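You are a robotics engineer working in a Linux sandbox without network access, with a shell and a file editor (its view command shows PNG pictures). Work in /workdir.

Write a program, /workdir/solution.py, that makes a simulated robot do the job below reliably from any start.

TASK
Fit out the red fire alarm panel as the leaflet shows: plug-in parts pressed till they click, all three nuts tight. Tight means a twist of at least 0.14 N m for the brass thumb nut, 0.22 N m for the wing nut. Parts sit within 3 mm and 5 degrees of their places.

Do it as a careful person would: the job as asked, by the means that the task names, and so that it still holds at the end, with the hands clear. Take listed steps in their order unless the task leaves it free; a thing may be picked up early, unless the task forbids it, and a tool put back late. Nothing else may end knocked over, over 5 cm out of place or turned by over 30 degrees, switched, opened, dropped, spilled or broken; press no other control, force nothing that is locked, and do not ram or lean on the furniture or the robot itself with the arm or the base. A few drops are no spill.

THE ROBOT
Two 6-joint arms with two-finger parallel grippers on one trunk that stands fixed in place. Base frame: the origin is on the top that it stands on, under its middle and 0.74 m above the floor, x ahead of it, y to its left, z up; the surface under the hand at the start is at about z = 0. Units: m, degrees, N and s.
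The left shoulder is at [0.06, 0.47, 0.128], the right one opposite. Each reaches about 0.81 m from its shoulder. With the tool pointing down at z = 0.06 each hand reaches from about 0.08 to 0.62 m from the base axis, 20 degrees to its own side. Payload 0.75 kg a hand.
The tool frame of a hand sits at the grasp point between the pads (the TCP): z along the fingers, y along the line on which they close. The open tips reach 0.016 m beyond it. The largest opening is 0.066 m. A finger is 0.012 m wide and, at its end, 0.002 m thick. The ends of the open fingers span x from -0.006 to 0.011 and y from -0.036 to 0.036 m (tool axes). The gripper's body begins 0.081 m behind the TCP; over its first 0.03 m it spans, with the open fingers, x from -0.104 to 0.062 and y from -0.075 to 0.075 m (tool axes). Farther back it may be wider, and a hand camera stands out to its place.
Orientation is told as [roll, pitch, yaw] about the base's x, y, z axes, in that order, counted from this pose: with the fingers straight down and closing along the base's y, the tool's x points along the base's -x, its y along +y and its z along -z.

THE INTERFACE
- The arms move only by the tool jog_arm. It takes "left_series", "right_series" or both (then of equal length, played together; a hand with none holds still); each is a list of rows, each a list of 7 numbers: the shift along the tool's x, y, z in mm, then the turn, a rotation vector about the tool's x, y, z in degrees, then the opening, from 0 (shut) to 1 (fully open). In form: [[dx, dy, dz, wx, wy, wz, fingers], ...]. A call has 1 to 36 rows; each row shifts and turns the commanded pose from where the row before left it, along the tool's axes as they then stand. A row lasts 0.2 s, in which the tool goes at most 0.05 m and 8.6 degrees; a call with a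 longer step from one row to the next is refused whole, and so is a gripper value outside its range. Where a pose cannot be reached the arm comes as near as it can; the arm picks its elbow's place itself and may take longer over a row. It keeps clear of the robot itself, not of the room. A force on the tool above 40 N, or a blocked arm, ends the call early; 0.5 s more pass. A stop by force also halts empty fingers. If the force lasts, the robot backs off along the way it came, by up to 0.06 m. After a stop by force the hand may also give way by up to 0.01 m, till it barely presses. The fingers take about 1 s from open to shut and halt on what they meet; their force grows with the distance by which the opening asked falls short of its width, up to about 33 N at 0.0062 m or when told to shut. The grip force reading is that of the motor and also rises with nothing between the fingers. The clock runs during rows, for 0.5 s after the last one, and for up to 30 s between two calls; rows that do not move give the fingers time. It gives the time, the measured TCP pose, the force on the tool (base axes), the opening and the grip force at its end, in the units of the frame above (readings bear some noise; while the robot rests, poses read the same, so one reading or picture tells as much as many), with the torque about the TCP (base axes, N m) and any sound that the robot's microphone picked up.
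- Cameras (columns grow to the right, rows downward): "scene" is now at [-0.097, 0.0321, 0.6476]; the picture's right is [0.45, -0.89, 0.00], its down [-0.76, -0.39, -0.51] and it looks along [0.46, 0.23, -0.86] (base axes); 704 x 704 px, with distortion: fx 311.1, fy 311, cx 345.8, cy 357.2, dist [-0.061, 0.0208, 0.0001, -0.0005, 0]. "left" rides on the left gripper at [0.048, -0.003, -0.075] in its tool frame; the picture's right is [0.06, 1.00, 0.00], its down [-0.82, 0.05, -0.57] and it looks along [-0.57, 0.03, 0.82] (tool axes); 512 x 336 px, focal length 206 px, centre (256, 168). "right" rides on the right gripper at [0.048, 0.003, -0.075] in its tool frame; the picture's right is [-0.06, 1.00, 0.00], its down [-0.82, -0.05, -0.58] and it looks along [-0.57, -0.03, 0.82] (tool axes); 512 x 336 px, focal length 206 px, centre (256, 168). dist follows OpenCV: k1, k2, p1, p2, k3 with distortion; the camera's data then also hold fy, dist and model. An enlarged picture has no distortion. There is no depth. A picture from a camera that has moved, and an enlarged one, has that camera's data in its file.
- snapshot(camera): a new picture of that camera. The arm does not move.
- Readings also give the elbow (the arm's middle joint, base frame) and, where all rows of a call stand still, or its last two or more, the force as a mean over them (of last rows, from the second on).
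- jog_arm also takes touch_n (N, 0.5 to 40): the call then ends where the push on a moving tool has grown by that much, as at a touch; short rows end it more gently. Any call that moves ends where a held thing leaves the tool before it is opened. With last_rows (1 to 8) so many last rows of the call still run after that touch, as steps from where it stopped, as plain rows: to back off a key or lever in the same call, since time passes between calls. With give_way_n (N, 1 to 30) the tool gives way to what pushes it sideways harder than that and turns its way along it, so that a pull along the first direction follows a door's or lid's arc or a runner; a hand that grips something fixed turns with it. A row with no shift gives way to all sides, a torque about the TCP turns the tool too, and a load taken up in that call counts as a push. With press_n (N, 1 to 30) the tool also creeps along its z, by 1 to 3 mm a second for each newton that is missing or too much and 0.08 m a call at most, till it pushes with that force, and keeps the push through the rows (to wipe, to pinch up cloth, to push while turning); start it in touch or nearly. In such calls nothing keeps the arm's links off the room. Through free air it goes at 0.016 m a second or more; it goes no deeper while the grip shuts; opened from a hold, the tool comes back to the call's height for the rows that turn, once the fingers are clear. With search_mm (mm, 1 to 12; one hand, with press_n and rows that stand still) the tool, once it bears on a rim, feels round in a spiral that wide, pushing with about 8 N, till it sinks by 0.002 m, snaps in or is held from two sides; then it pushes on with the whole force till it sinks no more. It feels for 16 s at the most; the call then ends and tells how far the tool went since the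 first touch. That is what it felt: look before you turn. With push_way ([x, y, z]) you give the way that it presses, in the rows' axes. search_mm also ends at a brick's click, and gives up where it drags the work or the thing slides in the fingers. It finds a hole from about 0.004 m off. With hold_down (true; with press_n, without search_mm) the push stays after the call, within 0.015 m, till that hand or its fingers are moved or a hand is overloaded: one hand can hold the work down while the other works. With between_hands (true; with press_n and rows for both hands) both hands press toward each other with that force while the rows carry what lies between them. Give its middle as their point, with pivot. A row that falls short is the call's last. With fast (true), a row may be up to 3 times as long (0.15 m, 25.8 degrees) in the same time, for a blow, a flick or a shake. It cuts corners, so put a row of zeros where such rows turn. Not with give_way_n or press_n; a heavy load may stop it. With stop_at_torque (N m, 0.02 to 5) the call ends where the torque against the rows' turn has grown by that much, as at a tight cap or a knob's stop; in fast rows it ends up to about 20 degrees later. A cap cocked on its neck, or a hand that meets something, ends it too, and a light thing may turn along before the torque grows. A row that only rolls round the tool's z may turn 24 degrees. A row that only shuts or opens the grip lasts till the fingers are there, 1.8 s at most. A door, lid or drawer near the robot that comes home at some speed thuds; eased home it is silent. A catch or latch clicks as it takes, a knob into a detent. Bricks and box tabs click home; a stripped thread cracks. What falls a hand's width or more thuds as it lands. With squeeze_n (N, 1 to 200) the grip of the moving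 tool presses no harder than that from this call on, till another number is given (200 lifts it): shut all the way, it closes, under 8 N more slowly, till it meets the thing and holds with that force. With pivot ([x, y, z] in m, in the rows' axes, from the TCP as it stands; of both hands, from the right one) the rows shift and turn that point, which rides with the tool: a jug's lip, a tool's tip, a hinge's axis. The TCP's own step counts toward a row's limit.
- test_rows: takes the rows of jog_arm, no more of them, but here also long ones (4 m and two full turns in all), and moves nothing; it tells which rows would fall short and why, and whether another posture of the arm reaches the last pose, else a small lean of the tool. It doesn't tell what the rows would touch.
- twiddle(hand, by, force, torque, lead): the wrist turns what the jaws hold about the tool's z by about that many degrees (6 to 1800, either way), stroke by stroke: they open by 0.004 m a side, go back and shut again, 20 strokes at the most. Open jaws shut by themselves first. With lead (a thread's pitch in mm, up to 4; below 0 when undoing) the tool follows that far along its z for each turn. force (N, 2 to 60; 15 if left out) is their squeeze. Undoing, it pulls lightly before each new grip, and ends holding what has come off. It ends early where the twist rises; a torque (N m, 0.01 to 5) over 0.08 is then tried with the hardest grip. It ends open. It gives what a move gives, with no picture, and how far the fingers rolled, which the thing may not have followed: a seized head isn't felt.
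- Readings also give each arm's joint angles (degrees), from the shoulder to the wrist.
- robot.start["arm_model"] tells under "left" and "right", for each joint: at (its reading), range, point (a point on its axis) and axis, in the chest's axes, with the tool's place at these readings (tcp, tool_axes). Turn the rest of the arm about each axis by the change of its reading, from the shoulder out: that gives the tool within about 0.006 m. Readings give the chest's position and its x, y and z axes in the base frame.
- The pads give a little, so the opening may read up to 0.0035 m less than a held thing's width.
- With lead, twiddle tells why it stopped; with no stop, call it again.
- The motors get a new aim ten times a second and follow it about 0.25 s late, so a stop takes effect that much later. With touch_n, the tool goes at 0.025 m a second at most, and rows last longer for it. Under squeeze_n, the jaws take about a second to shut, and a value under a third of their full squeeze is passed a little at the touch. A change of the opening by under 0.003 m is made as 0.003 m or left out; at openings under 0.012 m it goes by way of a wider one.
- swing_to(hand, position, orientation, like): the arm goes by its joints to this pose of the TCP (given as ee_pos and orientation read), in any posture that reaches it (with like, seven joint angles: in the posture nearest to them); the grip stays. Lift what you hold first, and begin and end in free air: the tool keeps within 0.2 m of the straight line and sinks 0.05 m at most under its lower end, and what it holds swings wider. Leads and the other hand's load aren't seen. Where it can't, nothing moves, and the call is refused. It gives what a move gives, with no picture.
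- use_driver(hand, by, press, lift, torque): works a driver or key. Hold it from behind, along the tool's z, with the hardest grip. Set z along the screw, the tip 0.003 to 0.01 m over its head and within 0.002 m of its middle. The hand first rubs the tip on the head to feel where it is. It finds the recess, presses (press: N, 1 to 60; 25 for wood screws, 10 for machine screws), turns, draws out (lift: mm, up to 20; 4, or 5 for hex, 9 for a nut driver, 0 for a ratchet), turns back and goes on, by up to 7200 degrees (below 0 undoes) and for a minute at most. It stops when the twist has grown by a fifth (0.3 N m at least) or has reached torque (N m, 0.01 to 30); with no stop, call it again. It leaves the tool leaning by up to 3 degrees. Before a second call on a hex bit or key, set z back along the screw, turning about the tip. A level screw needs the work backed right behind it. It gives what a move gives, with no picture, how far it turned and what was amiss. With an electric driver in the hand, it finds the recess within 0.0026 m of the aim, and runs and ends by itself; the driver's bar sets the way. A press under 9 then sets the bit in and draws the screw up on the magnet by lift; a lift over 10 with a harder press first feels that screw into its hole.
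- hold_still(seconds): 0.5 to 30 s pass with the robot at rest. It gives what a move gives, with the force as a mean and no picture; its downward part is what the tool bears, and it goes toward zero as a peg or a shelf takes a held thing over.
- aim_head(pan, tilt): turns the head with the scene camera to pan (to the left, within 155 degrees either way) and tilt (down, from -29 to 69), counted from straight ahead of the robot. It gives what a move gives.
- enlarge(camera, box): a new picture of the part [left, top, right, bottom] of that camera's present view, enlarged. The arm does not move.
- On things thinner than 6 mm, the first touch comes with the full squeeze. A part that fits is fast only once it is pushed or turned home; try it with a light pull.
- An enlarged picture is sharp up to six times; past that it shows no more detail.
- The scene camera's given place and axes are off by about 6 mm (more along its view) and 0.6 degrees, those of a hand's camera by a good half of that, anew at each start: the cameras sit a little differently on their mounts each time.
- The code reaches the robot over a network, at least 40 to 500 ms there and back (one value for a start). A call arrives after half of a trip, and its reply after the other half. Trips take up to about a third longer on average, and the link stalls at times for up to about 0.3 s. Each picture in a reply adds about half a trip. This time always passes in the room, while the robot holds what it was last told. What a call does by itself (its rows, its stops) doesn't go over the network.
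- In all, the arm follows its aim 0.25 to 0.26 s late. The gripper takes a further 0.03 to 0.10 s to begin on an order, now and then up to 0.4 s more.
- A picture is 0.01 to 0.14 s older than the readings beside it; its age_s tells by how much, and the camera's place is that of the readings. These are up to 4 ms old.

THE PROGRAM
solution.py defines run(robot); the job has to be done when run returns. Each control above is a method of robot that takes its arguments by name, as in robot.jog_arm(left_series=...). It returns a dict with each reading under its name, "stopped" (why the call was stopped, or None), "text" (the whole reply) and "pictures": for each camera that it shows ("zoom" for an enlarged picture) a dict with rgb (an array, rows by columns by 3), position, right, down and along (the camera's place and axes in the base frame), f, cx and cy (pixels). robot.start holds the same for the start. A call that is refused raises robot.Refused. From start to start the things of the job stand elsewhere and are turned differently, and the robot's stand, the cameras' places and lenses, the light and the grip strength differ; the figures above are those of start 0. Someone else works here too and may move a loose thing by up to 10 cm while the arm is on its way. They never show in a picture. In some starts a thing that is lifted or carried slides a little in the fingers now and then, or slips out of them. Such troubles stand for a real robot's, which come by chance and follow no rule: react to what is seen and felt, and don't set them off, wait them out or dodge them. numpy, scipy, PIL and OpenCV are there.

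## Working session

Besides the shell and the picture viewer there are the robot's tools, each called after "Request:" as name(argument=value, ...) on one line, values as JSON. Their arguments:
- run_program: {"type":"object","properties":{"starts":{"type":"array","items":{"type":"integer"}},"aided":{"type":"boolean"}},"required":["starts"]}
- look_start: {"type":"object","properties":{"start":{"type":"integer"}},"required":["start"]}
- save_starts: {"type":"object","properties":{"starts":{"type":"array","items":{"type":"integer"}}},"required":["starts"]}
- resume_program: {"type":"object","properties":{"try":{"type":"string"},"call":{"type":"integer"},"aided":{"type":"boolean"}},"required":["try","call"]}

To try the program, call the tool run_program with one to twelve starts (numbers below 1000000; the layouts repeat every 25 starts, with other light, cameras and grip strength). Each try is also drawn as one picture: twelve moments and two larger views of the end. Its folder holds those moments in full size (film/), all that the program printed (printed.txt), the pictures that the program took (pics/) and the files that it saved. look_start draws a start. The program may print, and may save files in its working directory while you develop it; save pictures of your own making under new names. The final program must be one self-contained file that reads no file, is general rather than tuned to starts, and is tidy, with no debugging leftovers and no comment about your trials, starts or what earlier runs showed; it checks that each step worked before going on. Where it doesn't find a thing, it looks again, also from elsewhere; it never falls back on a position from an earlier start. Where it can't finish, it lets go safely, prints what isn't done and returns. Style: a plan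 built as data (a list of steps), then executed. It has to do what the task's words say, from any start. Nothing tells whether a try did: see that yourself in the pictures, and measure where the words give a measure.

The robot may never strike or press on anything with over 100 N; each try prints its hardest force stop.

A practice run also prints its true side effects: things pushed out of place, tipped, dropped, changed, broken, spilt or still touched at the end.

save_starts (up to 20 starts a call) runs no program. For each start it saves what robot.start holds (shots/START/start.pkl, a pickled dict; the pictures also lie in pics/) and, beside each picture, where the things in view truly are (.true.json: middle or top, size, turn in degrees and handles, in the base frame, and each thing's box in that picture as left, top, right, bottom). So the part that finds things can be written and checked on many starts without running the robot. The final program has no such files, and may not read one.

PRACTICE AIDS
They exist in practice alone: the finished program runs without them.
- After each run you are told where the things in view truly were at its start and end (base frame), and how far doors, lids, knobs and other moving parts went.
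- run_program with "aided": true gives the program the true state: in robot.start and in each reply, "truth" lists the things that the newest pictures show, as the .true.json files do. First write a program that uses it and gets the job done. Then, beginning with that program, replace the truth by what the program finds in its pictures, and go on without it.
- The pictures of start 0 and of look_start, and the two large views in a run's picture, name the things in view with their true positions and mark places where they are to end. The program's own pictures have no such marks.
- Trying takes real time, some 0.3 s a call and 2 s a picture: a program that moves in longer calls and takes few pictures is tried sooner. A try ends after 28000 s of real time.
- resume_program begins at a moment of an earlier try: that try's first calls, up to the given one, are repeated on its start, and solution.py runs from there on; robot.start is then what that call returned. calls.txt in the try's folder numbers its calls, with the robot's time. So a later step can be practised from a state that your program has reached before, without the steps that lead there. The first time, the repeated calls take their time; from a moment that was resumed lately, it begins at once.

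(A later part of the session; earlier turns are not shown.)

```bash
cd /workdir; cat src/j_planning.py
```

```text
# ---------------------------------------------------------------------------
# Planning: which hand takes a thing how, and where it is set down for a new grasp if one will not do.
# ---------------------------------------------------------------------------

ROOM_BLOCKS = blocks(np.eye(4), spans([(-500, 1000, -1500, 1500, -100, 0), (735, 1000, -1500, 1500, 0, 1000),
                                       span(-30, 0, 140, 100, 60, 700)]))
EASY_LOW, EASY_HIGH = np.array([[-170, -100, 29, -125, 15, -168], [170, 68.5, 148, 125, 120, 168]]) * DEG
EASE = np.array([10, 6, 30, 70, 20, 25]) * DEG
UNEASE = np.array([1, 1, 3, 2, 1, 1])
MOST_TILT = 50 * DEG
HOVER = 0.04
SPARE_OPENING = 7
COST_OF_SETTING_DOWN, COST_OF_STANDING_A_CARD, COST_OF_PUTTING_BACK = 3.0, 5.0, 15.0
WIDE_BERTH, COST_OF_SHORTFALL = 0.03, 0.12 / MM
FOLDS = np.array([(-5, 100, 0, 85), (-33, 105, 0, 108)]) * DEG    # the middle joints of an arm that is drawn in
DETOURS = np.array([(-45, -20, 70, -40, 40, -160), (45, 25, 110, 40, 100, 160)]) * DEG
HAND_CORNERS = np.array([(0, 33, -20, 1000), (0, -33, -20, 1000), (-108, 0, -110, 1000)]) * MM
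EYE = (0.048, 0, -0.075)    # about where a hand's camera is in the tool's frame


def obstacles(things):
    """A thing that is out of sight counts where it was last seen."""
    lost = [blocks(t.last_seen, t.kind.hull) for t in things if t.T is None and t.last_seen is not None]
    return np.vstack([ROOM_BLOCKS, ROBOT_BLOCKS, *(thing.blocks for thing in placed(things)), *lost])


def opening_for(width):
    """How far the fingers open, in millimetres, to take or leave something so wide."""
    return min(max(width + SPARE_OPENING, 13), FULL_OPENING / MM)


def tilts(tools):
    return np.arccos(np.clip(-tools[..., 2, 2], -1, 1))


def ways_to_set_down(thing, askew):
    """Upright, or as it lies; one that cannot be stood up in one move may go on another face.

    A wing nut rights itself from a lean, and lies still only on its wings' ends."""
    kind, now = thing.kind, levelled(thing.T)
    lying = bool(now[2, 2] < 0.5)
    if kind is WING_NUT:
        return [UPRIGHT, turn(x=34 * DEG), ON_WINGS] + [thing.T] * (lying and askew)
    roundabout = lying and (now[2, 2] < -0.5 or all(abs(now[2, axis]) > 0.5 for axis, _, _ in kind.grips if axis < 2) and kind.turns < 3)
    return [UPRIGHT] + [now] * lying + [rest for rest in kind.rests if abs(rest[2, 2]) < 0.5 and roundabout]


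def posture_cost(q):
    room = np.nan_to_num(np.minimum(q - EASY_LOW, EASY_HIGH - q), nan=-1)
    return np.where((room > 0).all(-1), np.maximum(1 - room / EASE, 0) ** 2 @ UNEASE, np.inf)


def gap_to_base(arm, tools):
    """About how much nearer to its own base an arm would let its hand come."""
    points = tools[..., :3, :] @ HAND_CORNERS.T - np.r_[arm.shoulder[:2, 3], 0.02][:, None]
    return np.linalg.norm(points, axis=-2).min(-1) - 0.146


def pose_cost(arm, tools):
    """How ill these poses suit an arm; those near which it has come to grief count as worse."""
    gap = gap_to_base(arm, tools)
    cost = posture_cost(joint_angles(arm.shoulder, tools)) + np.where(gap > -0.012, 3 * np.maximum(1 - gap / 0.022, 0) ** 2, np.inf)
    return cost + sum(2.0 * (np.abs(tools - tool)[..., :3, :] * (1, 1, 1, 10) < 0.35).all((-1, -2)) for tool in arm.shunned)


def reach_cost(arm, tools):
    return pose_cost(arm, tools) + pose_cost(arm, raised(tools, HOVER)) + (tilts(tools) / MOST_TILT) ** 2


def crowding_cost(tools, widths, fixed, least=0.5 * MM, rises=(0, 0.015, HOVER)):
    """How near the hand comes to other things on its way down to these poses; what lies beneath it counts less."""
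    beneath = (fixed[:, 3:5].min(1) > 0.045) & (fixed[:, 2] + fixed[:, 5] < 0.02)
    gap, lowest = np.zeros((2, len(tools)))
    for width in np.unique(widths):
        boxes, these = hand_boxes(width, opening_for(width)), widths == width
        gap[these] = np.min([clearance(blocks(raised(tools[these], z), boxes), fixed[~beneath]) for z in rises], 0)
        lowest[these] = clearance(blocks(tools[these], boxes), fixed[beneath])
    free, gap = (gap > least) & (lowest > least - 0.5 * MM), np.minimum(gap, lowest + 3 * MM)
    return np.where(free, 2.5 * np.maximum(1 - gap / (5 * MM), 0) ** 2 + 0.5 * (1 - gap / FAR_ENOUGH), np.inf)


@functools.lru_cache(maxsize=None)
def grasps_of(kind):
    """The tool's poses in a thing's own frame, the widths gripped there, and the cost of each grasp.

    A card is best held so that the hand's camera sees its face."""
    rows, depths = [], {WING_NUT: (7, 4), CARD: (2.5, 1, -0.5, -2)}.get(kind, (2.5, 1, -0.5))
    for axis, width, spots in kind.grips:
        flips = (1, -1) if kind.turns == 1 or axis == 2 else (1,)
        for spot, angle, flip, depth in itertools.product(spots, range(0, 360, 15), flips, depths):
            y = flip * np.eye(3)[axis]
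            z = rotation(y * angle * DEG) @ np.eye(3)[axis - 1]
            tool = pose(np.multiply(spot, MM), np.c_[np.cross(y, z), y, z])
            tool = tool @ shift(-PAD_MIDDLE, 0, depth * MM - TIP)
            edge_on = max(1 - abs(unit(apply(tool, EYE) - kind.middle)[0]) / 0.38, 0) if kind is CARD else 0
            rows.append((tool, width, 0.15 * (4 - depth) + 1.5 * norm(spot[:2]) * MM / kind.size.max() + 5 * edge_on))
    tools, widths, costs = map(np.array, zip(*rows))
    own = blocks(np.eye(4), kind.hull)
    free = np.array([clearance(blocks(tool[None], hand_boxes(w + 1, opening_for(w))), own)[0] > 0 for tool, w in zip(tools, widths)])
    return tools[free], widths[free], costs[free]


def clear_spots(things, kind):
    """Spots where a thing can be set down, within reach of both hands and of each."""
    grid = np.array(list(itertools.product(np.arange(0.08, 0.5, 0.02), np.arange(-0.4, 0.41, 0.02), [0])))
    whole_case = [blocks(t.T, spans([span(0, 0, 300, 220, 0, 30)])) for t in placed(things) if t.kind is CASE]
    radius, fixed = norm(kind.size[:2]) / 2 + 4 * MM, np.vstack([obstacles(things), *whole_case])
    grid[:, 2] = [ground_at(things, point) for point in grid]
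    probes = np.array([pose(point) for point in grid])
    rim = np.array(circle(0, 0, 2 * radius, 0, 8))
    level = [point[2] < 8 * MM and all(abs(ground_at(things, point + p) - point[2]) < MM for p in rim) for point in grid]
    cost = np.where(level, 0.0, np.inf)
    for weight, spare, low in ((np.inf, 0, 2), (2, 15, 8), (1, 35, 15), (0.5, 80, 45)):
        side = 2 * (radius / MM + spare)
        cost += np.where(clearance(blocks(probes, spans([span(0, 0, side, side, low, 150)])), fixed) > 0, 0, weight)
    spots = []
    for wish in ((0.17, 0), (0.2, 0), (0.22, 0.15), (0.22, -0.15)):
        best = np.argmin(cost + np.linalg.norm((grid[:, :2] - wish) * (5, 20), axis=1))
        spots += [grid[best]] * bool(np.isfinite(cost[best]))
        cost[np.linalg.norm(grid - grid[best], axis=1) < 0.05] = np.inf
    return spots


class Route:
    """The cheapest chain of grasps that takes a thing from where it is to its seat or, with no seat, out of the way.

    With askew, it may begin with a grasp that is not square to the thing's faces and serves only to fetch it."""

    def __init__(self, arms, things, thing, seat=None, tilt_cost=0, askew=False):
        self.arms, self.thing, self.kind = arms, thing, thing.kind
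        self.others = [t for t in things if t is not thing]
        self.fixed = obstacles(self.others)
        self.tools, self.widths, self.own_cost = grasps_of(self.kind)
        self.skewed = np.zeros(len(self.tools), bool)
        lying = shift(z=max(0, ground_at(self.others, thing.middle) - apply(thing.T, self.kind.corners)[:, 2].min())) @ thing.T
        if self.kind is WING_NUT and lying[2, 2] < 0.5:
            self.add_grounded_grasps(lying)
        if thing.holder:
            self.add_grasps(inverse(thing.grasp)[None], [thing.width], [0], thing.askew)
        elif askew:
            self.add_skewed_grasps(lying)
        self.held = np.arange(len(self.tools)) < bool(thing.holder)
        self.least_gaps = np.where(self.held, -1.5 * MM, 0.5 * MM)
        self.seat, self.stations, self.station_costs = seat, [], np.zeros((0, len(arms), len(self.tools)))
        self.seat_costs = np.full((len(arms), len(self.tools)), np.inf)
        if thing.holder:
            self.first_costs = self.seat_costs.copy()
            self.first_costs[arms.index(thing.holder), 0] = 0
        else:
            self.first_costs, variants = self.site_costs(lying, as_found=True)
        if seat is not None:
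            self.seat_costs = self.site_costs(seat)[0] + np.where(self.skewed, np.inf, tilt_cost * (tilts(self.tools) / (45 * DEG)) ** 2)
        self.solve()
        if self.cost > COST_OF_SETTING_DOWN + 1 + self.first_costs.min():
            self.add_stations()
        self.works = bool(np.isfinite(self.cost))
        self.arm, self.width, self.askew = arms[self.first[0]], self.widths[self.first[1]], self.skewed[self.first[1]]
        if not thing.holder:
            self.grasp = inverse(self.kind.likenesses[variants[self.first]] @ self.tools[self.first[1]])

    def add_grasps(self, tools, widths, costs, skewed):
        self.tools, self.widths, self.own_cost = np.vstack([tools, self.tools]), np.r_[widths, self.widths], np.r_[costs, self.own_cost]
        self.skewed = np.r_[np.full(len(tools), skewed), self.skewed]

    def add_skewed_grasps(self, T):
        """Adds grasps from every side that a hand can reach, with the fingertips clear of the ground."""
        angles = list(itertools.product(range(0, 360, 10), range(-48, 49, 8), (-24, -12, 0, 12, 24)))
        axes, corners = Rotation.from_euler("ZYX", angles, degrees=True).as_matrix() @ TOOL_DOWN, apply(T, self.kind.corners)
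        for axis, _, spots in self.kind.grips:
            skews = np.arccos(np.minimum(np.abs(axes[:, :, 1] @ T[:3, axis]), 1)) * (self.kind.turns < 3 or axis == 2)
            for spot in apply(T, np.multiply(spots, MM)):
                tools = np.array([pose(spot, R) for R in axes]) @ shift(-PAD_MIDDLE, 0, 2.5 * MM - TIP)
                widths = 2 * np.ceil(np.abs(axes[:, :, 1] @ (corners - spot).T).max(1) / MM)
                slope, heel = np.abs(axes[:, 2, 1]) * (widths / 2 + 5.5) * MM, np.abs(axes[:, 2, 0]) * 5.5 * MM
                tips = np.maximum(spot[2] - 2 * MM, corners[:, 2].min() + slope + heel + 1.5 * MM)
                tools[:, 2, 3] += tips - (spot[2] - 2 * MM)
                keep = (skews < 40 * DEG) & (widths < 58) & (tilts(tools) < MOST_TILT) & (tips + slope - heel < corners[:, 2].max() - 3 * MM)
                keep[keep] = np.isfinite(np.min([reach_cost(arm, tools[keep]) for arm in self.arms], 0))
                self.add_grasps(inverse(T) @ tools[keep], widths[keep], 2 + (skews[keep] / (15 * DEG)) ** 2, True)

    def add_grounded_grasps(self, T):
        """Adds grasps that take a lying wing nut however it has rolled, with a fingertip down on the ground."""
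        across, ground, middle = unit(T[:3, 0] * (1, 1, 0.7)), apply(T, self.kind.corners)[:, 2].min(), apply(T, (0, 0, 0.011))
        for y, pitch in itertools.product((across, -across), np.arange(-48, 49, 8) * DEG):
            down = unit(y * y[2] - UP)
            z = rotation(y * pitch) @ down
            tool = pose(axes=np.c_[np.cross(y, z), y, z])
            toe = apply(tool, (PAD_MIDDLE + np.clip(-20 * tool[2, 0], -5.7, 6) * MM, 0, TIP))
            tool[:3, 3] = middle + down * (ground + (1.1 + 24.5 * abs(y[2])) * MM - middle[2]) / down[2] - toe
            self.add_grasps((inverse(T) @ tool)[None], [35.5], [0.8 + abs(y[2]) * (4 + 30 * pitch ** 2)], False)

    def turning_cost(self, T):
        """A thing that is held askew cannot be turned over."""
        return np.where(self.skewed & (T[2, :3] @ self.thing.T[2, :3] < 0.8), np.inf, 0)

    def site_costs(self, T, as_found=False):
        """The cost of each grasp for each arm at a pose of the thing, and which of its likenesses that is for."""
        tools = (T @ self.kind.likenesses)[:, None] @ self.tools
        costs = np.full((len(self.arms), *tools.shape[:2]), np.inf)
        upright = tilts(tools) < (MOST_TILT if T[2, 3] < 0.07 else 80 * DEG) + 8 * DEG * self.held
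        for cost, arm in zip(costs, self.arms):
            cost[upright] = reach_cost(arm, tools[upright])
            if as_found:
                cost[upright] += 0.15 * np.nan_to_num(np.abs(joint_angles(arm.shoulder, tools[upright]) - arm.joints)).max(1)
        usable = np.isfinite(costs).any(0)
        grasp = np.nonzero(usable)[1]
        costs[:, usable] += crowding_cost(tools[usable], self.widths[grasp], self.fixed, self.least_gaps[grasp])
        return costs.min(1) + self.own_cost + self.turning_cost(T), costs.argmin(1)

    def add_stations(self):
        """Adds places to set the thing down; those that the route uses are then weighed with the things round them."""
        kind, tables, weighed, spots = self.kind, [], set(), clear_spots(self.others, self.kind)
        for rest in ways_to_set_down(self.thing, bool(self.skewed.any())):
            lying = kind.resting(rest, 0, 0, 0)
            tools = (lying @ kind.likenesses)[:, None] @ self.tools
            variant, grasp = np.nonzero(tilts(tools) < MOST_TILT + 8 * DEG * self.held)
            low = crowding_cost(tools[variant, grasp], self.widths[grasp], ROOM_BLOCKS[:1], self.least_gaps[grasp], (0,))
            low += COST_OF_STANDING_A_CARD / 2 * (kind is CARD and lying[2, 2] > 0.5)
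            variant, grasp, low = (a[np.isfinite(low)] for a in (variant, grasp, low))
            for spot, yaw in itertools.product(spots, range(0, 360 // (kind.turns if rest is UPRIGHT else 1), 30)):
                place = pose(spot) @ turn(z=yaw * DEG)
                table = np.full(self.seat_costs.shape, np.inf)
                for row, arm in zip(table, self.arms):
                    np.minimum.at(row, grasp, reach_cost(arm, place @ tools[variant, grasp]) + low)
                self.stations.append(place @ lying)
                tables.append(table + self.own_cost + self.turning_cost(lying))
        if self.thing.holder and self.seat is None:
            weighed.add(len(tables))
            self.stations.append(self.as_taken())
            tables.append(self.first_costs + COST_OF_PUTTING_BACK)
        self.station_costs = np.array(tables).reshape(-1, *self.seat_costs.shape)
        for _ in range(40):
            unweighed = set(self.solve()) - weighed
            if not unweighed:
                break
            for i in unweighed:
                self.station_costs[i] = np.maximum(self.station_costs[i], self.site_costs(self.stations[i])[0])
            weighed |= unweighed

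    def as_taken(self):
        """The held thing's pose with the hand back where it took it up."""
        T = self.thing.T @ inverse(self.thing.gripped) @ self.thing.grasp
        before, now = (apply(at, self.kind.corners)[:, 2].min() for at in (self.thing.T, T))
        return shift(z=max(before - now, 0)) @ T

    def solve(self):
        """Works back from the seat; gives the numbers of the stations on the best route."""
        holding, levels = self.seat_costs, []
        for _ in range(0 if not self.stations else 1 if self.seat is None else 2):
            onward = (self.station_costs + (0 if self.seat is None else holding)).reshape(len(self.stations), -1)
            via = self.station_costs + (onward.min(1) + COST_OF_SETTING_DOWN)[:, None, None]
            levels.append((np.where(via.min(0) < self.seat_costs, via.argmin(0), -1), onward.argmin(1)))
            holding = np.minimum(self.seat_costs, via.min(0))
        total = self.first_costs + holding
        self.cost, self.first = total.min(), np.unravel_index(total.argmin(), total.shape)
        state, used = self.first, []
        for choice, onward in reversed(levels):
            if choice[state] < 0:
                break
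            used.append(choice[state])
            state = np.unravel_index(onward[used[-1]], total.shape)
        self.station = self.stations[used[0]] if used else None
        return used

    def next_pose(self):
        """Where the held thing goes next, turned as suits the hand best."""
        T = self.seat if self.station is None else self.station
        return T @ self.kind.likenesses[self.site_costs(T)[1][self.first]]


class Wrench:
    """The arm that turns a nut on its stud from above, and the first and last angles of its wrist."""

    def __init__(self, arms, others, nut):
        self.nut, (self.width, height, inset) = nut, (15, 3.2, 1.5) if nut.kind is WING_NUT else (20, 7.2, 0.7)
        self.grasp, self.sweep = pose((0, 0, height * MM + TIP), TOOL_DOWN) @ shift(-inset * MM), round(nut.kind.size[0] / MM)
        choices, angles = [], np.linspace(EASY_LOW[5], EASY_HIGH[5], 23) * 0.98
        for arm in arms:
            q = joint_angles(arm.shoulder, nut.T @ self.grasp)
            ease = reach_cost(arm, nut.T @ self.grasp @ turn(z=-q[5])) if np.isfinite(q).all() else np.inf
            if np.isfinite(ease):
                tools = np.array([nut.T @ self.grasp @ turn(z=a - q[5]) for a in angles])
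                free = np.isfinite(crowding_cost(tools, np.full(len(tools), self.sweep), obstacles(others), MM, (0,)))
                runs = [[a for a, _ in run] for clear, run in itertools.groupby(zip(angles, free), lambda p: p[1]) if clear]
                choices += [(ease - 0.2 * len(run), arm, run[0], run[-1]) for run in runs if run[-1] - run[0] > 2.2 * math.pi / nut.kind.turns]
        if not choices:
            raise Trouble(f"the {nut.kind.name} cannot be turned")
        _, self.arm, self.first, self.last = min(choices, key=lambda c: c[0])

    def start(self):
        """The tool's pose at which the next stroke begins."""
        wrist = joint_angles(self.arm.shoulder, self.nut.T @ self.grasp)[5]
        begin = self.first + (wrist - self.first) % (2 * math.pi / self.nut.kind.turns)
        return self.nut.T @ turn(z=wrist - begin) @ self.grasp


def fingertip_on(arms, others, thing):
    """The arm with which shut fingers can bear on the middle of a seated thing's top, and its tool in the thing's frame."""
    top = thing.T @ shift(z=thing.kind.size[2])
    tools = np.array([top @ turn(z=yaw * DEG) @ turn(y=pitch * DEG) @ pose(axes=TOOL_DOWN) @ shift(-PAD_MIDDLE, 0, -TIP)
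                      for yaw in range(0, 360, 15) for pitch in (0, -10, 10, -20, 20, -30, 30)])
    costs = np.array([reach_cost(arm, tools) for arm in arms]) + 10 * tilts(tools) ** 2
    costs += crowding_cost(tools, np.zeros(len(tools), int), obstacles(others))
    if not np.isfinite(costs.min()):
        raise Trouble(f"the {thing.kind.name} cannot be pressed")
    arm, tool = np.unravel_index(costs.argmin(), costs.shape)
    return arms[arm], inverse(thing.T) @ tools[tool]


def overlook(arm, point, things):
    """A pose of the tool from which its camera sees the bench round a point from above, or None."""
    tools = np.array([pose(point) @ turn(z=yaw * DEG) @ turn(y=pitch * DEG) @ pose(axes=TOOL_DOWN) @ shift(z=-0.19)
                      for yaw in range(0, 360, 15) for pitch in (-30, -15, 0, 15, 30)])
    cost = pose_cost(arm, tools) + 2 * tilts(tools) + np.abs(tools[:, 0, 1])
    cost[clearance(blocks(tools, hand_boxes(0, 66) + np.r_[0, 0, 0, [0.015] * 3]), obstacles(things)) < 6 * MM] = np.inf
    return tools[cost.argmin()] if np.isfinite(cost.min()) else None


def outlooks(arm, case):
    """Many different joints at which a hand, high over the bench, has the case in view; from afar if it must be."""
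    for slant, farthest in ((45, 400), (65, 480), (75, 600), (80, 750)):
        tools, low, high = [], (-180, -35, -40, -50, -30, 220), (180, slant, 40, 50, 30, farthest)
        for yaw, pitch, roll, x, y, away in np.random.default_rng(0).uniform(low, high, (4000, 6)):
            R = turn(z=yaw * DEG) @ turn(y=pitch * DEG) @ turn(x=roll * DEG) @ pose(axes=TOOL_DOWN)
            tools.append(pose(apply(case, np.array([x, y, 20]) * MM)) @ R @ pose(-arm.mount[:3, 3] - away * MM * np.array([-0.28, 0, 0.96])))
        tools = np.array(tools)
        tools = tools[pose_cost(arm, tools) < 1]
        hands = blocks(tools, hand_boxes(0, 66))
        low, high = (hands[..., :3] - extents(hands)).min(1), (hands[..., :3] + extents(hands)).max(1)
        tools = tools[(low[:, 2] > 0.125) & (low[:, 0] > 0.08) & (high[:, 0] < 0.5)]
        if len(tools) > 30:
            break
    return list(joint_angles(arm.shoulder, tools[:150]))


def viewpoint(arm, thing, others, near):
    """A pose of the tool, not far from some joints, from which its camera sees a thing's telling faces aslant."""
    tools = []
    for yaw, pitch, slant, away in itertools.product(range(0, 360, 15), (-45, -25, 0, 25), (18, 38), (0.15, 0.2)):
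        R = turn(z=yaw * DEG) @ turn(y=pitch * DEG) @ pose(axes=TOOL_DOWN)
        sight = np.array([-math.sin(slant * DEG), 0, math.cos(slant * DEG)])
        tools.append(pose(thing.middle) @ R @ pose(-arm.mount[:3, 3] - (away + thing.kind.size.max() / 3) * sight))
    tools = np.array(tools)
    eyes, q = (tools @ arm.mount)[:, :3, 3], joint_angles(arm.shoulder, tools)
    sights = unit(thing.middle - eyes)
    faces = thing.T[:3, :1] if thing.kind is CARD else thing.T[:3, thing.kind.turns:3] if thing.kind.marked and thing.kind.turns < 3 else UP[:, None]
    telling = np.abs(sights @ faces).min(1)
    cost = pose_cost(arm, tools) + 0.3 * np.nan_to_num(np.abs(q - near)).max(1) + 8 * np.linalg.norm(eyes - thing.middle, axis=1)
    cost += 8 * np.maximum(0.55 - telling, 0) + 3 * np.abs(sights[:, 2] + 0.8)
    roomy = hand_boxes(0, 66) + np.r_[0, 0, 0, [0.01] * 3]
    order = np.argsort(cost)[:min(60, np.isfinite(cost).sum())]
    order = order[clearance(blocks(tools[order], roomy), obstacles([thing, *others])) > 6 * MM][:15]
    if not len(order):
        raise Trouble(f"the {thing.kind.name} cannot be looked at")
    spots = apply(thing.T, thing.kind.middle + 0.35 * thing.kind.size * list(itertools.product((-1, 0, 1), repeat=3)))
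    for i in order:
        view = View(arm.lens, tools[i] @ arm.mount)
        cost[i] += 6 * np.mean(view.cast(view.pixels(spots), bodies_near(others, thing.middle))[0] < view.depth(spots))
    return tools[order[cost[order].argmin()]]


def carried_blocks(arm, jaws, load):
    """The room that a hand needs, with what it holds, while its fingers go to an opening."""
    own = blocks(np.eye(4), hand_boxes(*sorted(round(width / MM) for width in (jaws, arm.opening))))
    return own if load is None else np.vstack([own, blocks(load.grasp, load.kind.hull)])


def moved(own, T):
    return np.c_[apply(T, own[:, :3]), own[:, 3:6], (T[:3, :3] @ own[:, 6:].reshape(-1, 3, 3)).reshape(-1, 9)]


def headroom(arm, T, own, fixed):
    """The least rise over a pose at which the hand has room all round."""
    rises = np.arange(0, 0.125, 0.008)
    tools = np.array([shift(z=z) @ T for z in rises])
    within_reach = np.logical_and.accumulate(np.isfinite(posture_cost(joint_angles(arm.shoulder, tools))) | (rises == 0))
    gap = clearance(np.array([moved(own, tool) for tool in tools[within_reach]]), fixed)
    return rises[np.argmax(np.minimum(gap, 11 * MM) - 0.04 * rises[within_reach])]


def travel_path(arm, goal, own, fixed):
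    """Joints that take the hand clear of everything to the goal; the farther from both ends, the wider the berth it keeps."""
    def room(joints):
        tools = np.array([tool_pose(arm.shoulder, q) for q in joints])
        return tools[:, :3, 3], np.minimum(clearance(np.array([moved(own, T) for T in tools]), fixed, WIDE_BERTH), gap_to_base(arm, tools) - 0.01)

    def ways_out(q):
        T = tool_pose(arm.shoulder, q)
        lowest, inward = corners_of(moved(own, T))[..., 2].min(), (arm.shoulder[:3, 3] - T[:3, 3]) * (1, 1, 0)
        easier = unit(inward) * np.sign(norm(inward) - 0.3)
        poses = [pose(back * easier + max(height - lowest, 0.01) * UP) @ T for height in (0.07, 0.12, 0.17) for back in (0, 0.03, 0.08)]
        above = [p for p in joint_angles(arm.shoulder, np.array(poses)) if np.isfinite(posture_cost(p))]
        above.append(q + np.array([0, -1, 0, 0, 1, 0]) * max(0.12 - lowest, 0.02) / 0.5)
        onward = [(p, np.r_[p[0], fold, p[5]]) for p in above for fold in FOLDS]
        onward += [(p, p * (0.75, 1, 1, 1, 1, 1)) for p in [q, *above[::3]] if abs(q[0]) > 50 * DEG]
        return [[q], *([q, p] for p in above), *([q, p, r] if p is not q else [q, r] for p, r in onward)]

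    @functools.lru_cache(maxsize=None)
    def shortfall(a, b):
        places, gaps_along = room(np.linspace(a, b, 2 + int(np.abs(np.subtract(b, a) * (20, 20, 15, 8, 8, 5)).max())))
        wanted = np.minimum((end_gaps + 0.2 * np.linalg.norm(places[:, None] - ends, axis=2)).min(1), WIDE_BERTH)
        return np.inf if (gaps_along < np.minimum(wanted, 9 * MM) - 5 * MM).any() else max((wanted - gaps_along).max() - MM, 0)

    def length(stops):
        return sum(0.15 + np.abs((b - a) * (1.5, 3, 2, 1, 1, 1)).max() for a, b in itertools.pairwise(stops))

    def ways():
        outs, backs = ways_out(arm.joints), ways_out(goal)
        yield from sorted(((out, back) for out in outs for back in backs), key=lambda way: length(way[0] + way[1][::-1]))
        for via in np.random.default_rng().uniform(*DETOURS, (150, 6)):
            via[0] += (arm.joints[0] + goal[0]) / 2
            yield from ((out + [via], back) for out in outs[:4] for back in backs[:4] if best is None)

    (ends, end_gaps), best, least = room([arm.joints, goal]), None, np.inf
    for out, back in ways():
        stops = out + back[::-1]
        legs = [*itertools.pairwise(out), *itertools.pairwise(back), (out[-1], back[-1])]
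        costs = (length(stops) + COST_OF_SHORTFALL * shortfall(tuple(a), tuple(b)) for a, b in legs)
        if length(stops) < least and len(costs := list(itertools.takewhile(lambda cost: cost < least, costs))) == len(legs):
            best, least = stops, max(costs)
    if best is None:
        raise Trouble(f"no clear way for the {arm.side} arm")
    return [q for a, b in itertools.pairwise(best) for q in [*arm.sweep(b, a), b]]
```

```bash
cd /workdir; cat src/f_arm.py; cat dev/ed.py dev/x19.py dev/x20.py dev/e14.py
```

```text
# ---------------------------------------------------------------------------
# The arms: soft joints with friction, whose readings are corrected by a calibration.
# ---------------------------------------------------------------------------

FULL_OPENING = 0.066
FRICTION = np.array([0.13, 0.49, 0.36, 0.14, 0.2, 0.15]) * DEG    # a moving joint trails its aim by this,
FRICTION_BY_SAG = np.array([0, 0.455, 0, 0, 0, 0])                # by this share of its sag
GIVE = np.array([0.4, 0.42, 0.27, 0.7, 0.8, 3.5]) * DEG           # and by this for each N m of load
LEAST_TURN = np.array([0.02, 0.04, 0.03, 0.05, 0.05, 0.12]) * DEG
COST_OF_TURNING_BACK = np.array([0.3, 8, 1.5, 0.5, 0.5, 0.1])
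ROW_LIMITS = np.array([0.0495, 8.5 * DEG])
MOST_ROWS = 36
HARDEST_PUSH = 37.0


class Trouble(Exception):
    """A step that did not work out."""


def zoom_box(pixel, half_height, width, height):
    """The part of a picture round a pixel, of the picture's own shape."""
    half = np.array([width / height, 1]) * np.clip(half_height, height / 12, height / 2)
    middle = np.clip(pixel, half, np.array([width, height]) - half)
    return [float(v) for v in (*(middle - half), *(middle + half))]


class Arm:
    ERRORS = np.r_[[5 * MM] * 3, [0.4 * DEG] * 2, [1 * DEG] * 3, [3 * DEG] * 3, [3.5 * MM] * 3, [0.35 * DEG] * 3]

    def __init__(self, robot, side):
        start = robot.start
        self.robot, self.side = robot, side
        self.given_shoulder = pose(np.add(start["chest position"], start["arm_model"][side]["point"][1]))
        self.lens = start["pictures"][side]
        self.bias, self.strain, self.pressure, self.clicked, self.shunned = np.zeros(6), 0.0, 0.0, False, []
        self.take(start)
        self.given_mount = inverse(self.read) @ camera_pose(self.lens)
        self.set_errors(np.zeros(len(self.ERRORS)))
        self.aim, self.aim_known, self.jaws = self.read, False, self.opening

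    def set_errors(self, errors):
        """Shift and lean of the shoulder, zeros of the joints, shift and turn of the camera's mount."""
        self.errors = errors
        self.shoulder = nudged(self.given_shoulder, np.r_[errors[:5], 0])
        self.zeros = errors[5:11]
        self.mount = nudged(self.given_mount, errors[11:])

    def camera(self, reading):
        return tool_pose(self.shoulder, reading + self.zeros) @ self.mount

    def error_rates(self, reading, point):
        """The step that each error gives to a thing at this point which is fixed to the camera."""
        q = reading + self.zeros
        tool = tool_pose(self.shoulder, q)
        joints = joint_rates(self.shoulder, q)
        joints[:3] += np.cross(joints[3:].T, point - tool[:3, 3]).T
        mount = lever(point - (tool @ self.mount)[:3, 3]) @ np.kron(np.eye(2), tool[:3, :3])
        return np.c_[lever(point - self.shoulder[:3, 3])[:, :5], joints, mount]

    @property
    def joints(self):
        return self.reading + self.zeros

    @property
    def twist(self):
        """The torque with which the wrist turns the tool about its own z."""
        return -float(self.torque @ self.read[:3, 2])

    @property
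    def tool(self):
        return tool_pose(self.shoulder, self.joints)

    def take(self, reply):
        axes = Rotation.from_euler("xyz", reply[self.side + "_orientation"], degrees=True).as_matrix() @ TOOL_DOWN
        self.set_read(pose(reply[self.side + "_ee_pos"], axes))
        self.opening = reply[self.side + "_opening"]
        self.force = np.array(reply.get(self.side + "_mean force", reply[self.side + "_force"]))
        self.torque = np.array(reply[self.side + "_ft_torque"])
        self.reply, self.lens_to_read = self.listen(reply), None

    def listen(self, reply):
        """Notes a part's snapping home, and its popping out again."""
        for sound in re.findall("snap|click|pop", " ".join(str(value) for key, value in reply.items() if "hear" in key)):
            self.clicked = sound != "pop"
        return reply

    def set_read(self, T):
        self.read, self.reading = T, joint_angles(self.given_shoulder, T)

    @staticmethod
    def sag(q):
        """How far above a joint its aim lies when friction plays no part."""
        upper_arm, forearm, hand = np.sin([q[1] + 0.2, q[1] + q[2], q[1] + q[2] + q[4]])
        return np.array([0, -0.51 - 1.08 * upper_arm - 0.19 * forearm - 0.14 * hand, -0.41 * forearm, 0, 0, 0]) * DEG

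    def friction(self, q):
        return FRICTION + FRICTION_BY_SAG * np.abs(self.sag(q))

    def slack(self):
        return joint_angles(self.given_shoulder, self.aim) - self.reading - self.sag(self.reading) - self.bias - self.strain

    def lose_aim(self):
        """After a call that has moved the commanded pose by itself."""
        self.aim, self.aim_known, self.strain, self.pressure = self.read, False, 0.0, 0.0

    def swing(self, q):
        """Goes to joints that are near by, after which the commanded pose is known exactly."""
        aim = tool_pose(self.given_shoulder, q - self.zeros + self.sag(q))
        angles = Rotation.from_matrix(aim[:3, :3] @ TOOL_DOWN).as_euler("xyz", degrees=True)
        like = np.insert(q * ((-1, 1, 1, -1, 1, -1) if self.side == "left" else 1) / DEG, 2, 0)
        try:
            self.take(self.robot.swing_to(hand=self.side, position=aim[:3, 3].tolist(), orientation=angles.tolist(),
                                          like=like.tolist()))
        except self.robot.Refused:
            return
        self.aim, self.aim_known, self.bias, self.strain, self.pressure = aim, True, np.zeros(6), 0.0, 0.0
        if self.reply["stopped"]:
            self.lose_aim()

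    def send(self, rows, **options):
        self.take(self.robot.jog_arm(**{self.side + "_series": rows}, **options))
        if self.reply["stopped"] or any("out of reach" in key for key in self.reply):
            self.lose_aim()
            return False
        return True

    def row(self, step=(0,) * 6):
        return [*map(float, step), float(np.clip(self.jaws / FULL_OPENING, 0, 1))]

    def holds(self, width, leeway=5):
        return max(width - leeway, 1.5) < self.opening / MM < width + 3

    def grip(self, jaws, **options):
        self.jaws = jaws
        self.send([self.row()] * 2, **options)

    def follow(self, path, push=None, learn=True, rest=1, loose=False, **options):
        """Takes the joints through a list of angles, one to a row, making up for friction and sag.

        push lists a force for each row which the tool is to exert there; loose leaves no pull on the joints.
        Tells whether all rows ran."""
        if not self.aim_known:
            self.swing(self.joints)
        start, slack = self.reading, self.slack()
        here, aim, rows, travel = start, self.aim, [], np.zeros(6)
        for i, q in enumerate(path):
            step = q - self.zeros - here
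            step = step * (np.abs(step) > LEAST_TURN)
            here, travel = here + step, np.where(step * travel < 0, 0, travel) + step
            slack = np.where(step != 0, np.sign(step) * self.friction(here), slack) * (not loose)
            strain = 0 if push is None else GIVE * (joint_rates(self.shoulder, q)[:3].T @ push[i])
            change = difference(tool_pose(self.given_shoulder, here + self.sag(here) + self.bias + slack + strain), aim)
            count = max(1, math.ceil(max(np.linalg.norm(change.reshape(2, 3), axis=1) / ROW_LIMITS)))
            for _ in range(count):
                local = (change.reshape(2, 3) @ aim[:3, :3]) / count
                rows.append(self.row([*local[0] / MM, *local[1] / DEG]))
                aim = aim @ pose(local[0], rotation(local[1]))
        rows += [self.row()] * rest
        if not all(self.send(rows[i:i + MOST_ROWS], **options) for i in range(0, len(rows), MOST_ROWS)):
            return False
        self.aim, self.strain, self.pressure = aim, strain, 0.0 if push is None else -push[-1][2]
        if learn and push is None:
            slid = (np.abs(travel) > 0.7 * DEG) | ((self.reading - start) * np.sign(travel) > 0.1 * DEG)
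            found, friction = self.slack(), self.friction(here)
            excess = np.where(slid, found - slack, found - np.clip(found, -friction, friction))
            self.bias = np.clip(self.bias + (0.6 if norm(change[:3]) < 6 * MM else 0.3) * excess, -DEG, DEG)
        return True

    def relax(self):
        """Takes the strain off the joints, so that the tool stays where it is when it lets go."""
        self.follow([self.joints], learn=False, loose=True)

    def roll(self, angle, stride=23 * DEG, **options):
        """Turns the last joint alone; tells whether it went all the way."""
        count = min(math.ceil(abs(angle) / stride), MOST_ROWS)
        done = self.send([self.row((0, 0, 0, 0, 0, angle / count / DEG))] * count, **options)
        self.aim = self.aim @ turn(z=angle * done)
        return done

    def steer(self, goal, point=None):
        """The joints for a small move; those with much friction turn back only where the others can't do it."""
        tool, slack = self.tool, self.slack()
        frame = lever(np.zeros(3) if point is None else point - tool[:3, 3])
        frame = frame / np.array([0.2 * MM, 0.2 * MM, 0.7 * MM, 0.35 * DEG, 0.35 * DEG, 0.25 * DEG])[:, None]
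        rates, miss = frame @ joint_rates(self.shoulder, self.joints), frame @ difference(goal, tool)
        choices = []
        for free in itertools.product((1,), (0, 1), (0, 1), (0, 1), (0, 1), (1,)):
            step = np.linalg.lstsq(rates * free, miss, rcond=1e-6)[0] * free
            choices.append((norm(rates @ step - miss) ** 2 + COST_OF_TURNING_BACK @ (step * slack < 0), step))
        return self.joints + min(choices, key=lambda c: c[0])[1]

    def is_at(self, goal, within, point=None):
        """Whether the tool, or a point that rides with it, is so near sideways; in height and turn it may be farther."""
        miss = lever(np.zeros(3) if point is None else point - self.tool[:3, 3]) @ difference(goal, self.tool)
        return norm(miss[:2]) < within and abs(miss[2]) < 2 * within and norm(miss[3:]) < within * 1.6 * DEG / MM

    def go(self, path, **options):
        if not self.follow(path, **options):
            raise Trouble(f"the {self.side} arm was stopped: {self.reply['stopped']}")

    def settle(self, goal, within, point=None, tries=5, learn=True):
        for _ in range(tries):
            if self.is_at(goal, within, point):
                return True
            self.go([self.steer(goal, point)], rest=0, learn=learn)
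        return self.is_at(goal, within, point)

    def lower(self, goal, hold, within, point=lambda: None, stride=2.5 * MM):
        """Sinks to a pose by steps that correct the miss sideways; waits at the height hold till that is small."""
        waits = stalls = 0
        while (left := self.tool[2, 3] - goal[2, 3]) > 0.7 * MM and stalls < 3:
            lined_up = waits > 5 or left < hold - 1.5 * MM or self.is_at(raised(goal, left), within, point())
            height = max(left - stride, 0 if lined_up else min(hold, left))
            self.go([self.steer(raised(goal, height), point())], rest=0, learn=height > hold - 0.5 * MM)
            waits += height > left - 0.7 * MM
            stalls += height <= left - 0.7 * MM < self.tool[2, 3] - goal[2, 3] - 0.4 * MM

    def line(self, goal, start=None, stride=0.025):
        """The joints along a straight move of the tool that slows at its end."""
        start = self.tool if start is None else start
        step = difference(goal, start)
        length, left = max(norm(step[:3]), norm(step[3:]) * 0.2, 1e-6), [0.0]
        while left[-1] + min(stride, 2.5 * MM + 1.5 * left[-1]) < length:
            left.append(left[-1] + min(stride, 2.5 * MM + 1.5 * left[-1]))
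        path = joint_angles(self.shoulder, np.array([nudged(start, step * (1 - d / length)) for d in left[::-1]]))
        if np.isnan(path).any():
            raise Trouble(f"out of the {self.side} arm's reach")
        return list(path)

    def slide(self, goal, stride=0.025, learn=True):
        self.go(self.line(goal, stride=stride), learn=learn)

    def press(self, force, depth=0.0):
        """Bears down with a force, and with that of an aim so much lower; gives how far the tool sank."""
        start = self.tool
        forces = np.linspace(self.pressure, force, 2 + int(abs(force - self.pressure) / 6))[1:]
        self.go([joint_angles(self.shoulder, shift(z=-depth) @ start)] * len(forces), push=-np.outer(forces, UP), rest=2)
        return start[2, 3] - self.tool[2, 3]

    def touch_down(self, most):
        """Sinks till the tool meets something, by so much at the most."""
        while most > 0 and not self.clicked:
            sunk = self.press(2, 2.5 * MM)
            most = most - sunk if sunk > 0.6 * MM else 0

    def press_home(self):
        """Bears down ever harder till there is a click, the arm is near its limit or the tool slips on."""
        floor = self.tool[2, 3] - 5 * MM
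        while not self.clicked and max(norm(self.force) + 1, self.pressure) < HARDEST_PUSH and self.tool[2, 3] > floor:
            self.press(self.pressure + np.clip(0.7 * (HARDEST_PUSH - norm(self.force)), 1, 5), MM)

    def feel_round(self):
        """Feels in a spiral for the hole that the held thing has missed."""
        self.send([self.row()] * 2, press_n=8, search_mm=3, push_way=(-self.read[2, :3]).tolist())
        self.swing(self.joints)

    def sweep(self, goal, start=None):
        """The joints along a move in which they all turn evenly."""
        start = self.joints if start is None else start
        probes = [tool_pose(self.shoulder, start + t * (goal - start)) for t in np.linspace(0, 1, 7)]
        steps = np.array([difference(a, b) for a, b in zip(probes[1:], probes)]).reshape(-1, 2, 3)
        count = max(1, math.ceil(6 * (np.linalg.norm(steps, axis=2) / ROW_LIMITS).max() / 0.93))
        return [start + (goal - start) * (i + 1) / count for i in range(count)]

    def look(self, point=None, radius=None, screens=()):
        """A picture from the hand's camera: the whole view, or so far round a point."""
        if point is None:
            picture = self.listen(self.robot.snapshot(camera=self.side))["pictures"][self.side]
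        else:
            wide = View(self.lens, self.camera(self.reading))
            box = zoom_box(wide.pixels(point), wide.f * radius / wide.depth(point), wide.width, wide.height)
            picture = self.listen(self.robot.enlarge(camera=self.side, box=box))["pictures"]["zoom"]
        lens = camera_pose(picture)
        if self.lens_to_read is None:
            self.lens_to_read = inverse(lens) @ self.read
        self.set_read(lens @ self.lens_to_read)
        fingers = finger_screen(round(self.opening / MM))
        view = View(picture, self.camera(self.reading), [(fingers, self.tool), *screens])
        view.reading = self.reading
        return view


def sub(f,a,b):
    f='/workdir/'+(f if '/' in f else __import__('glob').glob('src/'+f+'_*.py',root_dir='/workdir')[0]);s=open(f).read();assert s.count(a)==1,(f,a,s.count(a));open(f,'w').write(s.replace(a,b))
def between(f,a,b,new):
    """replaces from a up to (not including) b"""
    f='/workdir/'+(f if '/' in f else __import__('glob').glob('src/'+f+'_*.py',root_dir='/workdir')[0]);s=open(f).read();assert s.count(a)==1,(f,a,s.count(a));i=s.index(a);j=s.index(b,i+1) if b else len(s);open(f,'w').write(s[:i]+new+s[j:])

MOST_MISHAPS=8

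MOST_MISHAPS=6
STEPS={k:[0,7,8,16,17,18,19] for k in (6,7,8,11)}
STEPS.update({1:[0,7,8],3:[0,7,8]})
STEPS.update({k:[16,17,18,19] for k in (0,5,9)})
import os
def run(robot):
    J=Job(robot);k=int(os.getcwd().split('start')[-1].split('_')[0]);t0=time.time()
    try:
        if 'tweak' in globals(): tweak(J,k)
        J.persist(J.prepare)
        for i in STEPS.get(k,range(20)):
            step=PLAN[i];tr('STEP',i,step.kind.name,f"{J.arms[0].robot.start['clock'] and ''}{max(a.reply['clock'] for a in J.arms):.0f}s");save()
            if not J.persist(functools.partial(J.advance,step)):
                print('FAILED',i);tr('FAILED',i);J.persist(J.withdraw)
                for t in J.of_kind(step.kind):
                    if t.fitted: t.secured=True
                if i==0: break
        J.persist(J.withdraw)
    except Exception: tr(traceback.format_exc());print(traceback.format_exc()[-300:])
    finish()
STEPS={}
```

```bash
cd /workdir; cat tmp/t54.py; grep -n "stud\|STUD" src/*.py; cat src/l_plan.py; cat dev/replay.py; cat dev/lib.py | head -60
```

```text
exec(open('/workdir/dev/replay.py').read())
ims=[]
for d in sorted(glob.glob('/workdir/runs/023_*')+glob.glob('/workdir/runs/021_*')):
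    run=os.path.basename(d);L=load(run)
    for i,p in enumerate(L):
        wn=p.get('tag')=='panel' and any(n=='wing nut' and h for n,T,h,g,f in p['before']) and L[i-1].get('tag')!='panel'
        st=p.get('tag')=='seated' and any(n=='strap' and f for n,T,h,g,f in p['before']) and not any(n=='wing nut' and f for n,T,h,g,f in p['before'])
        if not (wn or st): continue
        J,A=job_at(p,'after');v=view_of(p);T=J.case.T
        v.screens+=[(t.shape,p['tool']@t.grasp) for t in J.things if t.holder]
        others=[t.body for t in J.things if t.fitted and t.kind in (STRAP,BATTERY)]
        if not v.inside(v.pixels(apply(T,STUD_END.middle)[None]))[0]: continue
        S=doubt((2*MM,2*MM,.3*MM),.02*DEG)
        fits=[refine([v],STUD_END,s,S,others,(3,1.5,.9),T) for _,s in search(v,STUD_END,[T],5*MM,others,.4*MM,keep=2)]
        if not fits: continue
        f=max(fits,key=lambda f:f.score)
        print(run,i,'wn' if wn else 'st',[round(x.score,2) for x in fits],f.count,(apply(f.T,STUD_END.middle)-apply(T,STUD_END.middle))*1000)
        c=v.pixels(apply(f.T,STUD_END.middle));im=draw(v,[(STUD_END,f.T)],3)
        ims.append(cv2.getRectSubPix(im,(190,190),tuple(map(float,c*3))))
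out(ims[:40],8)
src/c_models.py:11:STUDS = ((-114, 79), (74, 7))
src/c_models.py:13:TALL_STUD = (-32, -62)
src/c_models.py:73:def stud_end():
src/c_models.py:74:    """The part of the tall stud that stands out over the batteries."""
src/c_models.py:75:    return (rod(*TALL_STUD, 6, 70, 83, STEEL, corners=16, rims=(False, False))
src/c_models.py:76:            + rod(*TALL_STUD, 6, 83, 84, (STEEL, WHITE), tip=4.2, corners=12, **TOP_RIM))
src/c_models.py:82:    hull = [span(0, 0, 300, 220, 0, 6), span(*TALL_STUD, 6, 6, 6, 84), span(113, -60, 27, 39.5, 6, 42),
src/c_models.py:87:    for places, top, tip, taper in ((STUDS, 27.1, 3.3, 1), (PINS, 24.3, 2.4, 4)):
src/c_models.py:93:    solids += rod(*TALL_STUD, 5.4, 6, 70, RED, corners=16, **UNLINED) + stud_end()
src/c_models.py:104:    for x, y in STUDS + PINS:
src/c_models.py:216:STUD_END = Shape(stud_end(), 0.6)
src/j_planning.py:272:    """The arm that turns a nut on its stud from above, and the first and last angles of its wrist."""
src/k_job.py:306:        A nut on its stud tells by itself how the panel has crept."""
src/k_job.py:501:        """Runs a nut down its stud by rolls of the wrist, till the twist is well over what is asked."""
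src/l_plan.py:16:    *(Step(THUMB_NUT, BOARD, (x + 20, y - 43, 2), 9, twist=0.14, tilt_cost=1) for x, y in STUDS),
src/l_plan.py:26:    Step(STRAP, CASE, (*TALL_STUD, 59), 16, tilt_cost=1),
src/l_plan.py:27:    Step(WING_NUT, CASE, (*TALL_STUD, 71), 13, twist=0.22, tilt_cost=0),
# ---------------------------------------------------------------------------
# The plan, as the leaflet shows it. Places are millimetres in the frame of the case or the board.
# ---------------------------------------------------------------------------

class Step(collections.namedtuple("Step", "kind base place depth clicks twist tilt_cost", defaults=(False, 0, 5))):
    """depth: how far the part sinks into its seat. twist: what makes a nut tight. tilt_cost: how much a slanted grasp harms."""

    @property
    def entered(self):
        """The greatest height over its seat at which a part is surely in."""
        return self.depth - 1.4 if self.clicks or self.twist else 2.6


PLAN = [
    Step(BOARD, CASE, (-20, 43, 16), 11, tilt_cost=2),
    *(Step(THUMB_NUT, BOARD, (x + 20, y - 43, 2), 9, twist=0.14, tilt_cost=1) for x, y in STUDS),
    *(Step(plug, BOARD, (x, 36, 2), 8, clicks=True)
      for plug, x in ((ORANGE_PLUG, -57), (BLUE_PLUG, -19), (YELLOW_PLUG, 19), (WHITE_PLUG, 57))),
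    *(Step(CARD, BOARD, (x, -8, 2), 10, clicks=True) for x in (-76, -42)),
    *(Step(RELAY, BOARD, (x, 2, 2), 6, clicks=True) for x in (42, 74)),
    Step(BUZZER, BOARD, (60, -32, 2), 5.2, clicks=True),
    *(Step(FUSE, BOARD, (x, -36, 2), 7, clicks=True) for x in (-12, 24)),
    Step(DISPLAY, CASE, (113, -60, 36), 6, clicks=True),
    Step(SUPPLY, CASE, (118, 52, 6), 10),
    *(Step(BATTERY, CASE, (x, -62, 6), 10, tilt_cost=1) for x in (-87, 23)),
    Step(STRAP, CASE, (*TALL_STUD, 59), 16, tilt_cost=1),
    Step(WING_NUT, CASE, (*TALL_STUD, 71), 13, twist=0.22, tilt_cost=0),
]


def run(robot):
    job, left = Job(robot), list(PLAN)
    if job.persist(job.prepare):
        while left and job.persist(functools.partial(job.advance, left[0])):
            left.pop(0)
    job.persist(job.withdraw)
    print("Not done: " + ", ".join(step.kind.name for step in left) + "." if left else "The panel is fitted out.")
exec(open('/workdir/dev/show.py').read().split("if __name__")[0])
FITS=[];_refine=refine
def refine(*a,**k): FITS.append(_refine(*a,**k));return FITS[-1]
U=np.r_[[1000]*3,[1/DEG]*3]
class FakeArm:
    def __init__(s,p): s.p=p;s.side=p['side'];s.tool=p['tool'];s.opening=p['opening']
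    def look(s,*a,**k): return view_of(s.p)
    def holds(s,*a): return True
def job_at(p,key='before'):
    J=Job.__new__(Job);J.things=[];A=FakeArm(p)
    for n,T,h,g,f in p[key]:
        t=Thing(KINDS[n]);t.T,t.holder,t.grasp,t.fitted=T,(A if h else None),g,f;t.width=(p['opening'] or 0)/MM+1;t.gripped=g;t.votes=np.zeros(4) if h or f else None;J.things.append(t)
    J.case,J.board=J.of_kind(CASE)[0],J.of_kind(BOARD)[0];FITS.clear();J.stale=False
    return J,A
def central(J,p):
    v=view_of(p);return min([t for t in placed(J.things) if not t.fitted and t.kind not in(MAT,REST)],key=lambda t:norm(v.pixels(t.middle)-v.centre))
def out(ims,n=2):
    ims=ims+[0*ims[0]]*(-len(ims)%n);cv2.imwrite('/workdir/tmp/a.jpg',np.vstack([np.hstack(ims[i:i+n]) for i in range(0,len(ims),n)])[...,::-1],[1,90])
class PlanArm:
    def __init__(s,side,y): s.side=side;s.shunned=[];s.shoulder=shift(.06,y,.128);s.joints=joint_angles(s.shoulder,pose((.24,y*1.06,.3),TOOL_DOWN))
def plan_job(run,i):
    p=load(run)[i];J,_=job_at(p,'after' if 'after' in p else 'before');J.arms=[PlanArm('left',.47),PlanArm('right',-.47)];J.shunned=[]
    for t in J.things:
        t.examined=True
        if t.holder: t.holder=J.arms[t.holder.side=='right']
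    return J
def desc(r): return f"{r.thing.kind.name} {r.arm.side[0]} {'askew ' if r.askew else ''}w={r.width} tilt={tilts(r.thing.T@inverse(r.grasp))/DEG:.0f} c={r.cost:.1f} "+('seat' if r.station is None else f'station zz={r.station[2,2]:.1f}')
import sys,glob,pickle,time,os
os.environ.setdefault('OMP_NUM_THREADS','1')
for _f in sorted(glob.glob(os.environ.get('SRC','/workdir/src')+'/*.py')): exec(compile(open(_f).read(),_f,'exec'))
sys.path.insert(0,'/workdir/dev')
from mont import mont
np.set_printoptions(precision=3,suppress=True,linewidth=200)
def load(run):
    L=pickle.load(open((glob.glob(f'/workdir/runs/{run}/log.pkl')+glob.glob(f'/workdir/runs/{run}*/log.pkl'))[0],'rb'))
    for p in L:
        if 'rgb' in p and np.ndim(p['rgb'])<3: p['rgb']=cv2.imdecode(p['rgb'],1)
    return L
def draw(view,bodies,s=1,g=.7,crop=None):
    im=(255*(view.rgb/255.)**g).astype('u1');im=cv2.resize(im,None,fx=s,fy=s,interpolation=cv2.INTER_CUBIC);allp=[]
    for i,(shape,T) in enumerate(bodies):
        o=Outline(view,shape,T,[b for j,b in enumerate(bodies) if j!=i],most=3000)
        if not len(o.points): continue
        o.measure(3);a=o.agreement(np.zeros(len(o.points)));allp.append(o.pixels)
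        for p,k in zip((o.pixels+.5)*s-.5,a): cv2.circle(im,(int(round(p[0]*16)),int(round(p[1]*16))),12,(0,255,0) if k>.35 else (255,0,255),-1,cv2.LINE_AA,4)
    if crop and allp:
        c=(allp[0].min(0)+allp[0].max(0))/2*s;im=cv2.getRectSubPix(im,(crop,crop) if np.isscalar(crop) else crop,(float(round(c[0]))+.5,float(round(c[1]))+.5))
    return im
def bundle(build,params,groups,free=None,spreads=(3,2,1.5,1,1,.8),spacing=2.,hold=2.,stiff=None):
    """groups: list of [views,T]; refines params (mm) and each T."""
    free=list(free or params);p0=dict(params)
    for spread in spreads:
        cache={}
        def get(key):
            if key not in cache:
                bd=(lambda p:build(p,key)) if key is not None else build
                shape=Shape(bd(params),spacing);D=[]
                for k in free:
                    for e in (1e-4,-1e-4):
                        s2=Shape(bd({**params,k:params[k]+e}),spacing)
                        if len(s2.points)==len(shape.points): D.append((s2.points-shape.points)/e);break
                    else: D.append(0*shape.points)
                cache[key]=shape,np.stack(D,-1)
            return cache[key]
        data=[]
        for g in groups:
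            d=[]
            for v in g[0]:
                shape,D=get(getattr(v,'key',None));o=Outline(v,shape,g[1],getattr(v,'others',()),most=1500)
                if len(o.points)<6: continue
                o.measure(int(2.5*spread+2));J=o.rates(g[1][:3,3])
                d.append((o,np.c_[J,np.einsum('ni,nik->nk',J[:,:3]@g[1][:3,:3],D[o.index])]))
            data.append(d)
        n=len(free);dp=np.zeros(n);steps=np.zeros((len(groups),6));K=doubt(.02,.1) if stiff is None else stiff
        for it in range(5):
            H=np.eye(n)/hold**2;b=-np.array([params[k]-p0[k] for k in free])/hold**2;keep=[]
            for d,st in zip(data,steps):
                A=np.zeros((6+n,6+n));c=np.zeros(6+n);A[:6,:6]=K
                for o,J in d:
                    off,w=o.match(J@np.r_[st,dp],spread);w=w/(.5+spread)**2;A+=(J.T*w)@J;c+=J.T@(w*off)
                Ai=np.linalg.inv(A[:6,:6]);H+=A[6:,6:]-A[6:,:6]@Ai@A[:6,6:];b+=c[6:]-A[6:,:6]@Ai@c[:6];keep.append((Ai,A[:6,6:],c[:6]))
            dp=np.linalg.solve(H,b);steps=np.array([Ai@(c-B@dp) for Ai,B,c in keep])
        for k,d in zip(free,dp): params[k]+=d
        for g,st in zip(groups,steps): g[1]=nudged(g[1],st)
    sd=np.sqrt(np.diag(np.linalg.inv(H)))
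    print(' '.join(f'{k}={params[k]:.2f}'+(f'({s:.2f})' if s>.08 else '') for k,s in zip(free,sd)))
    return params
```

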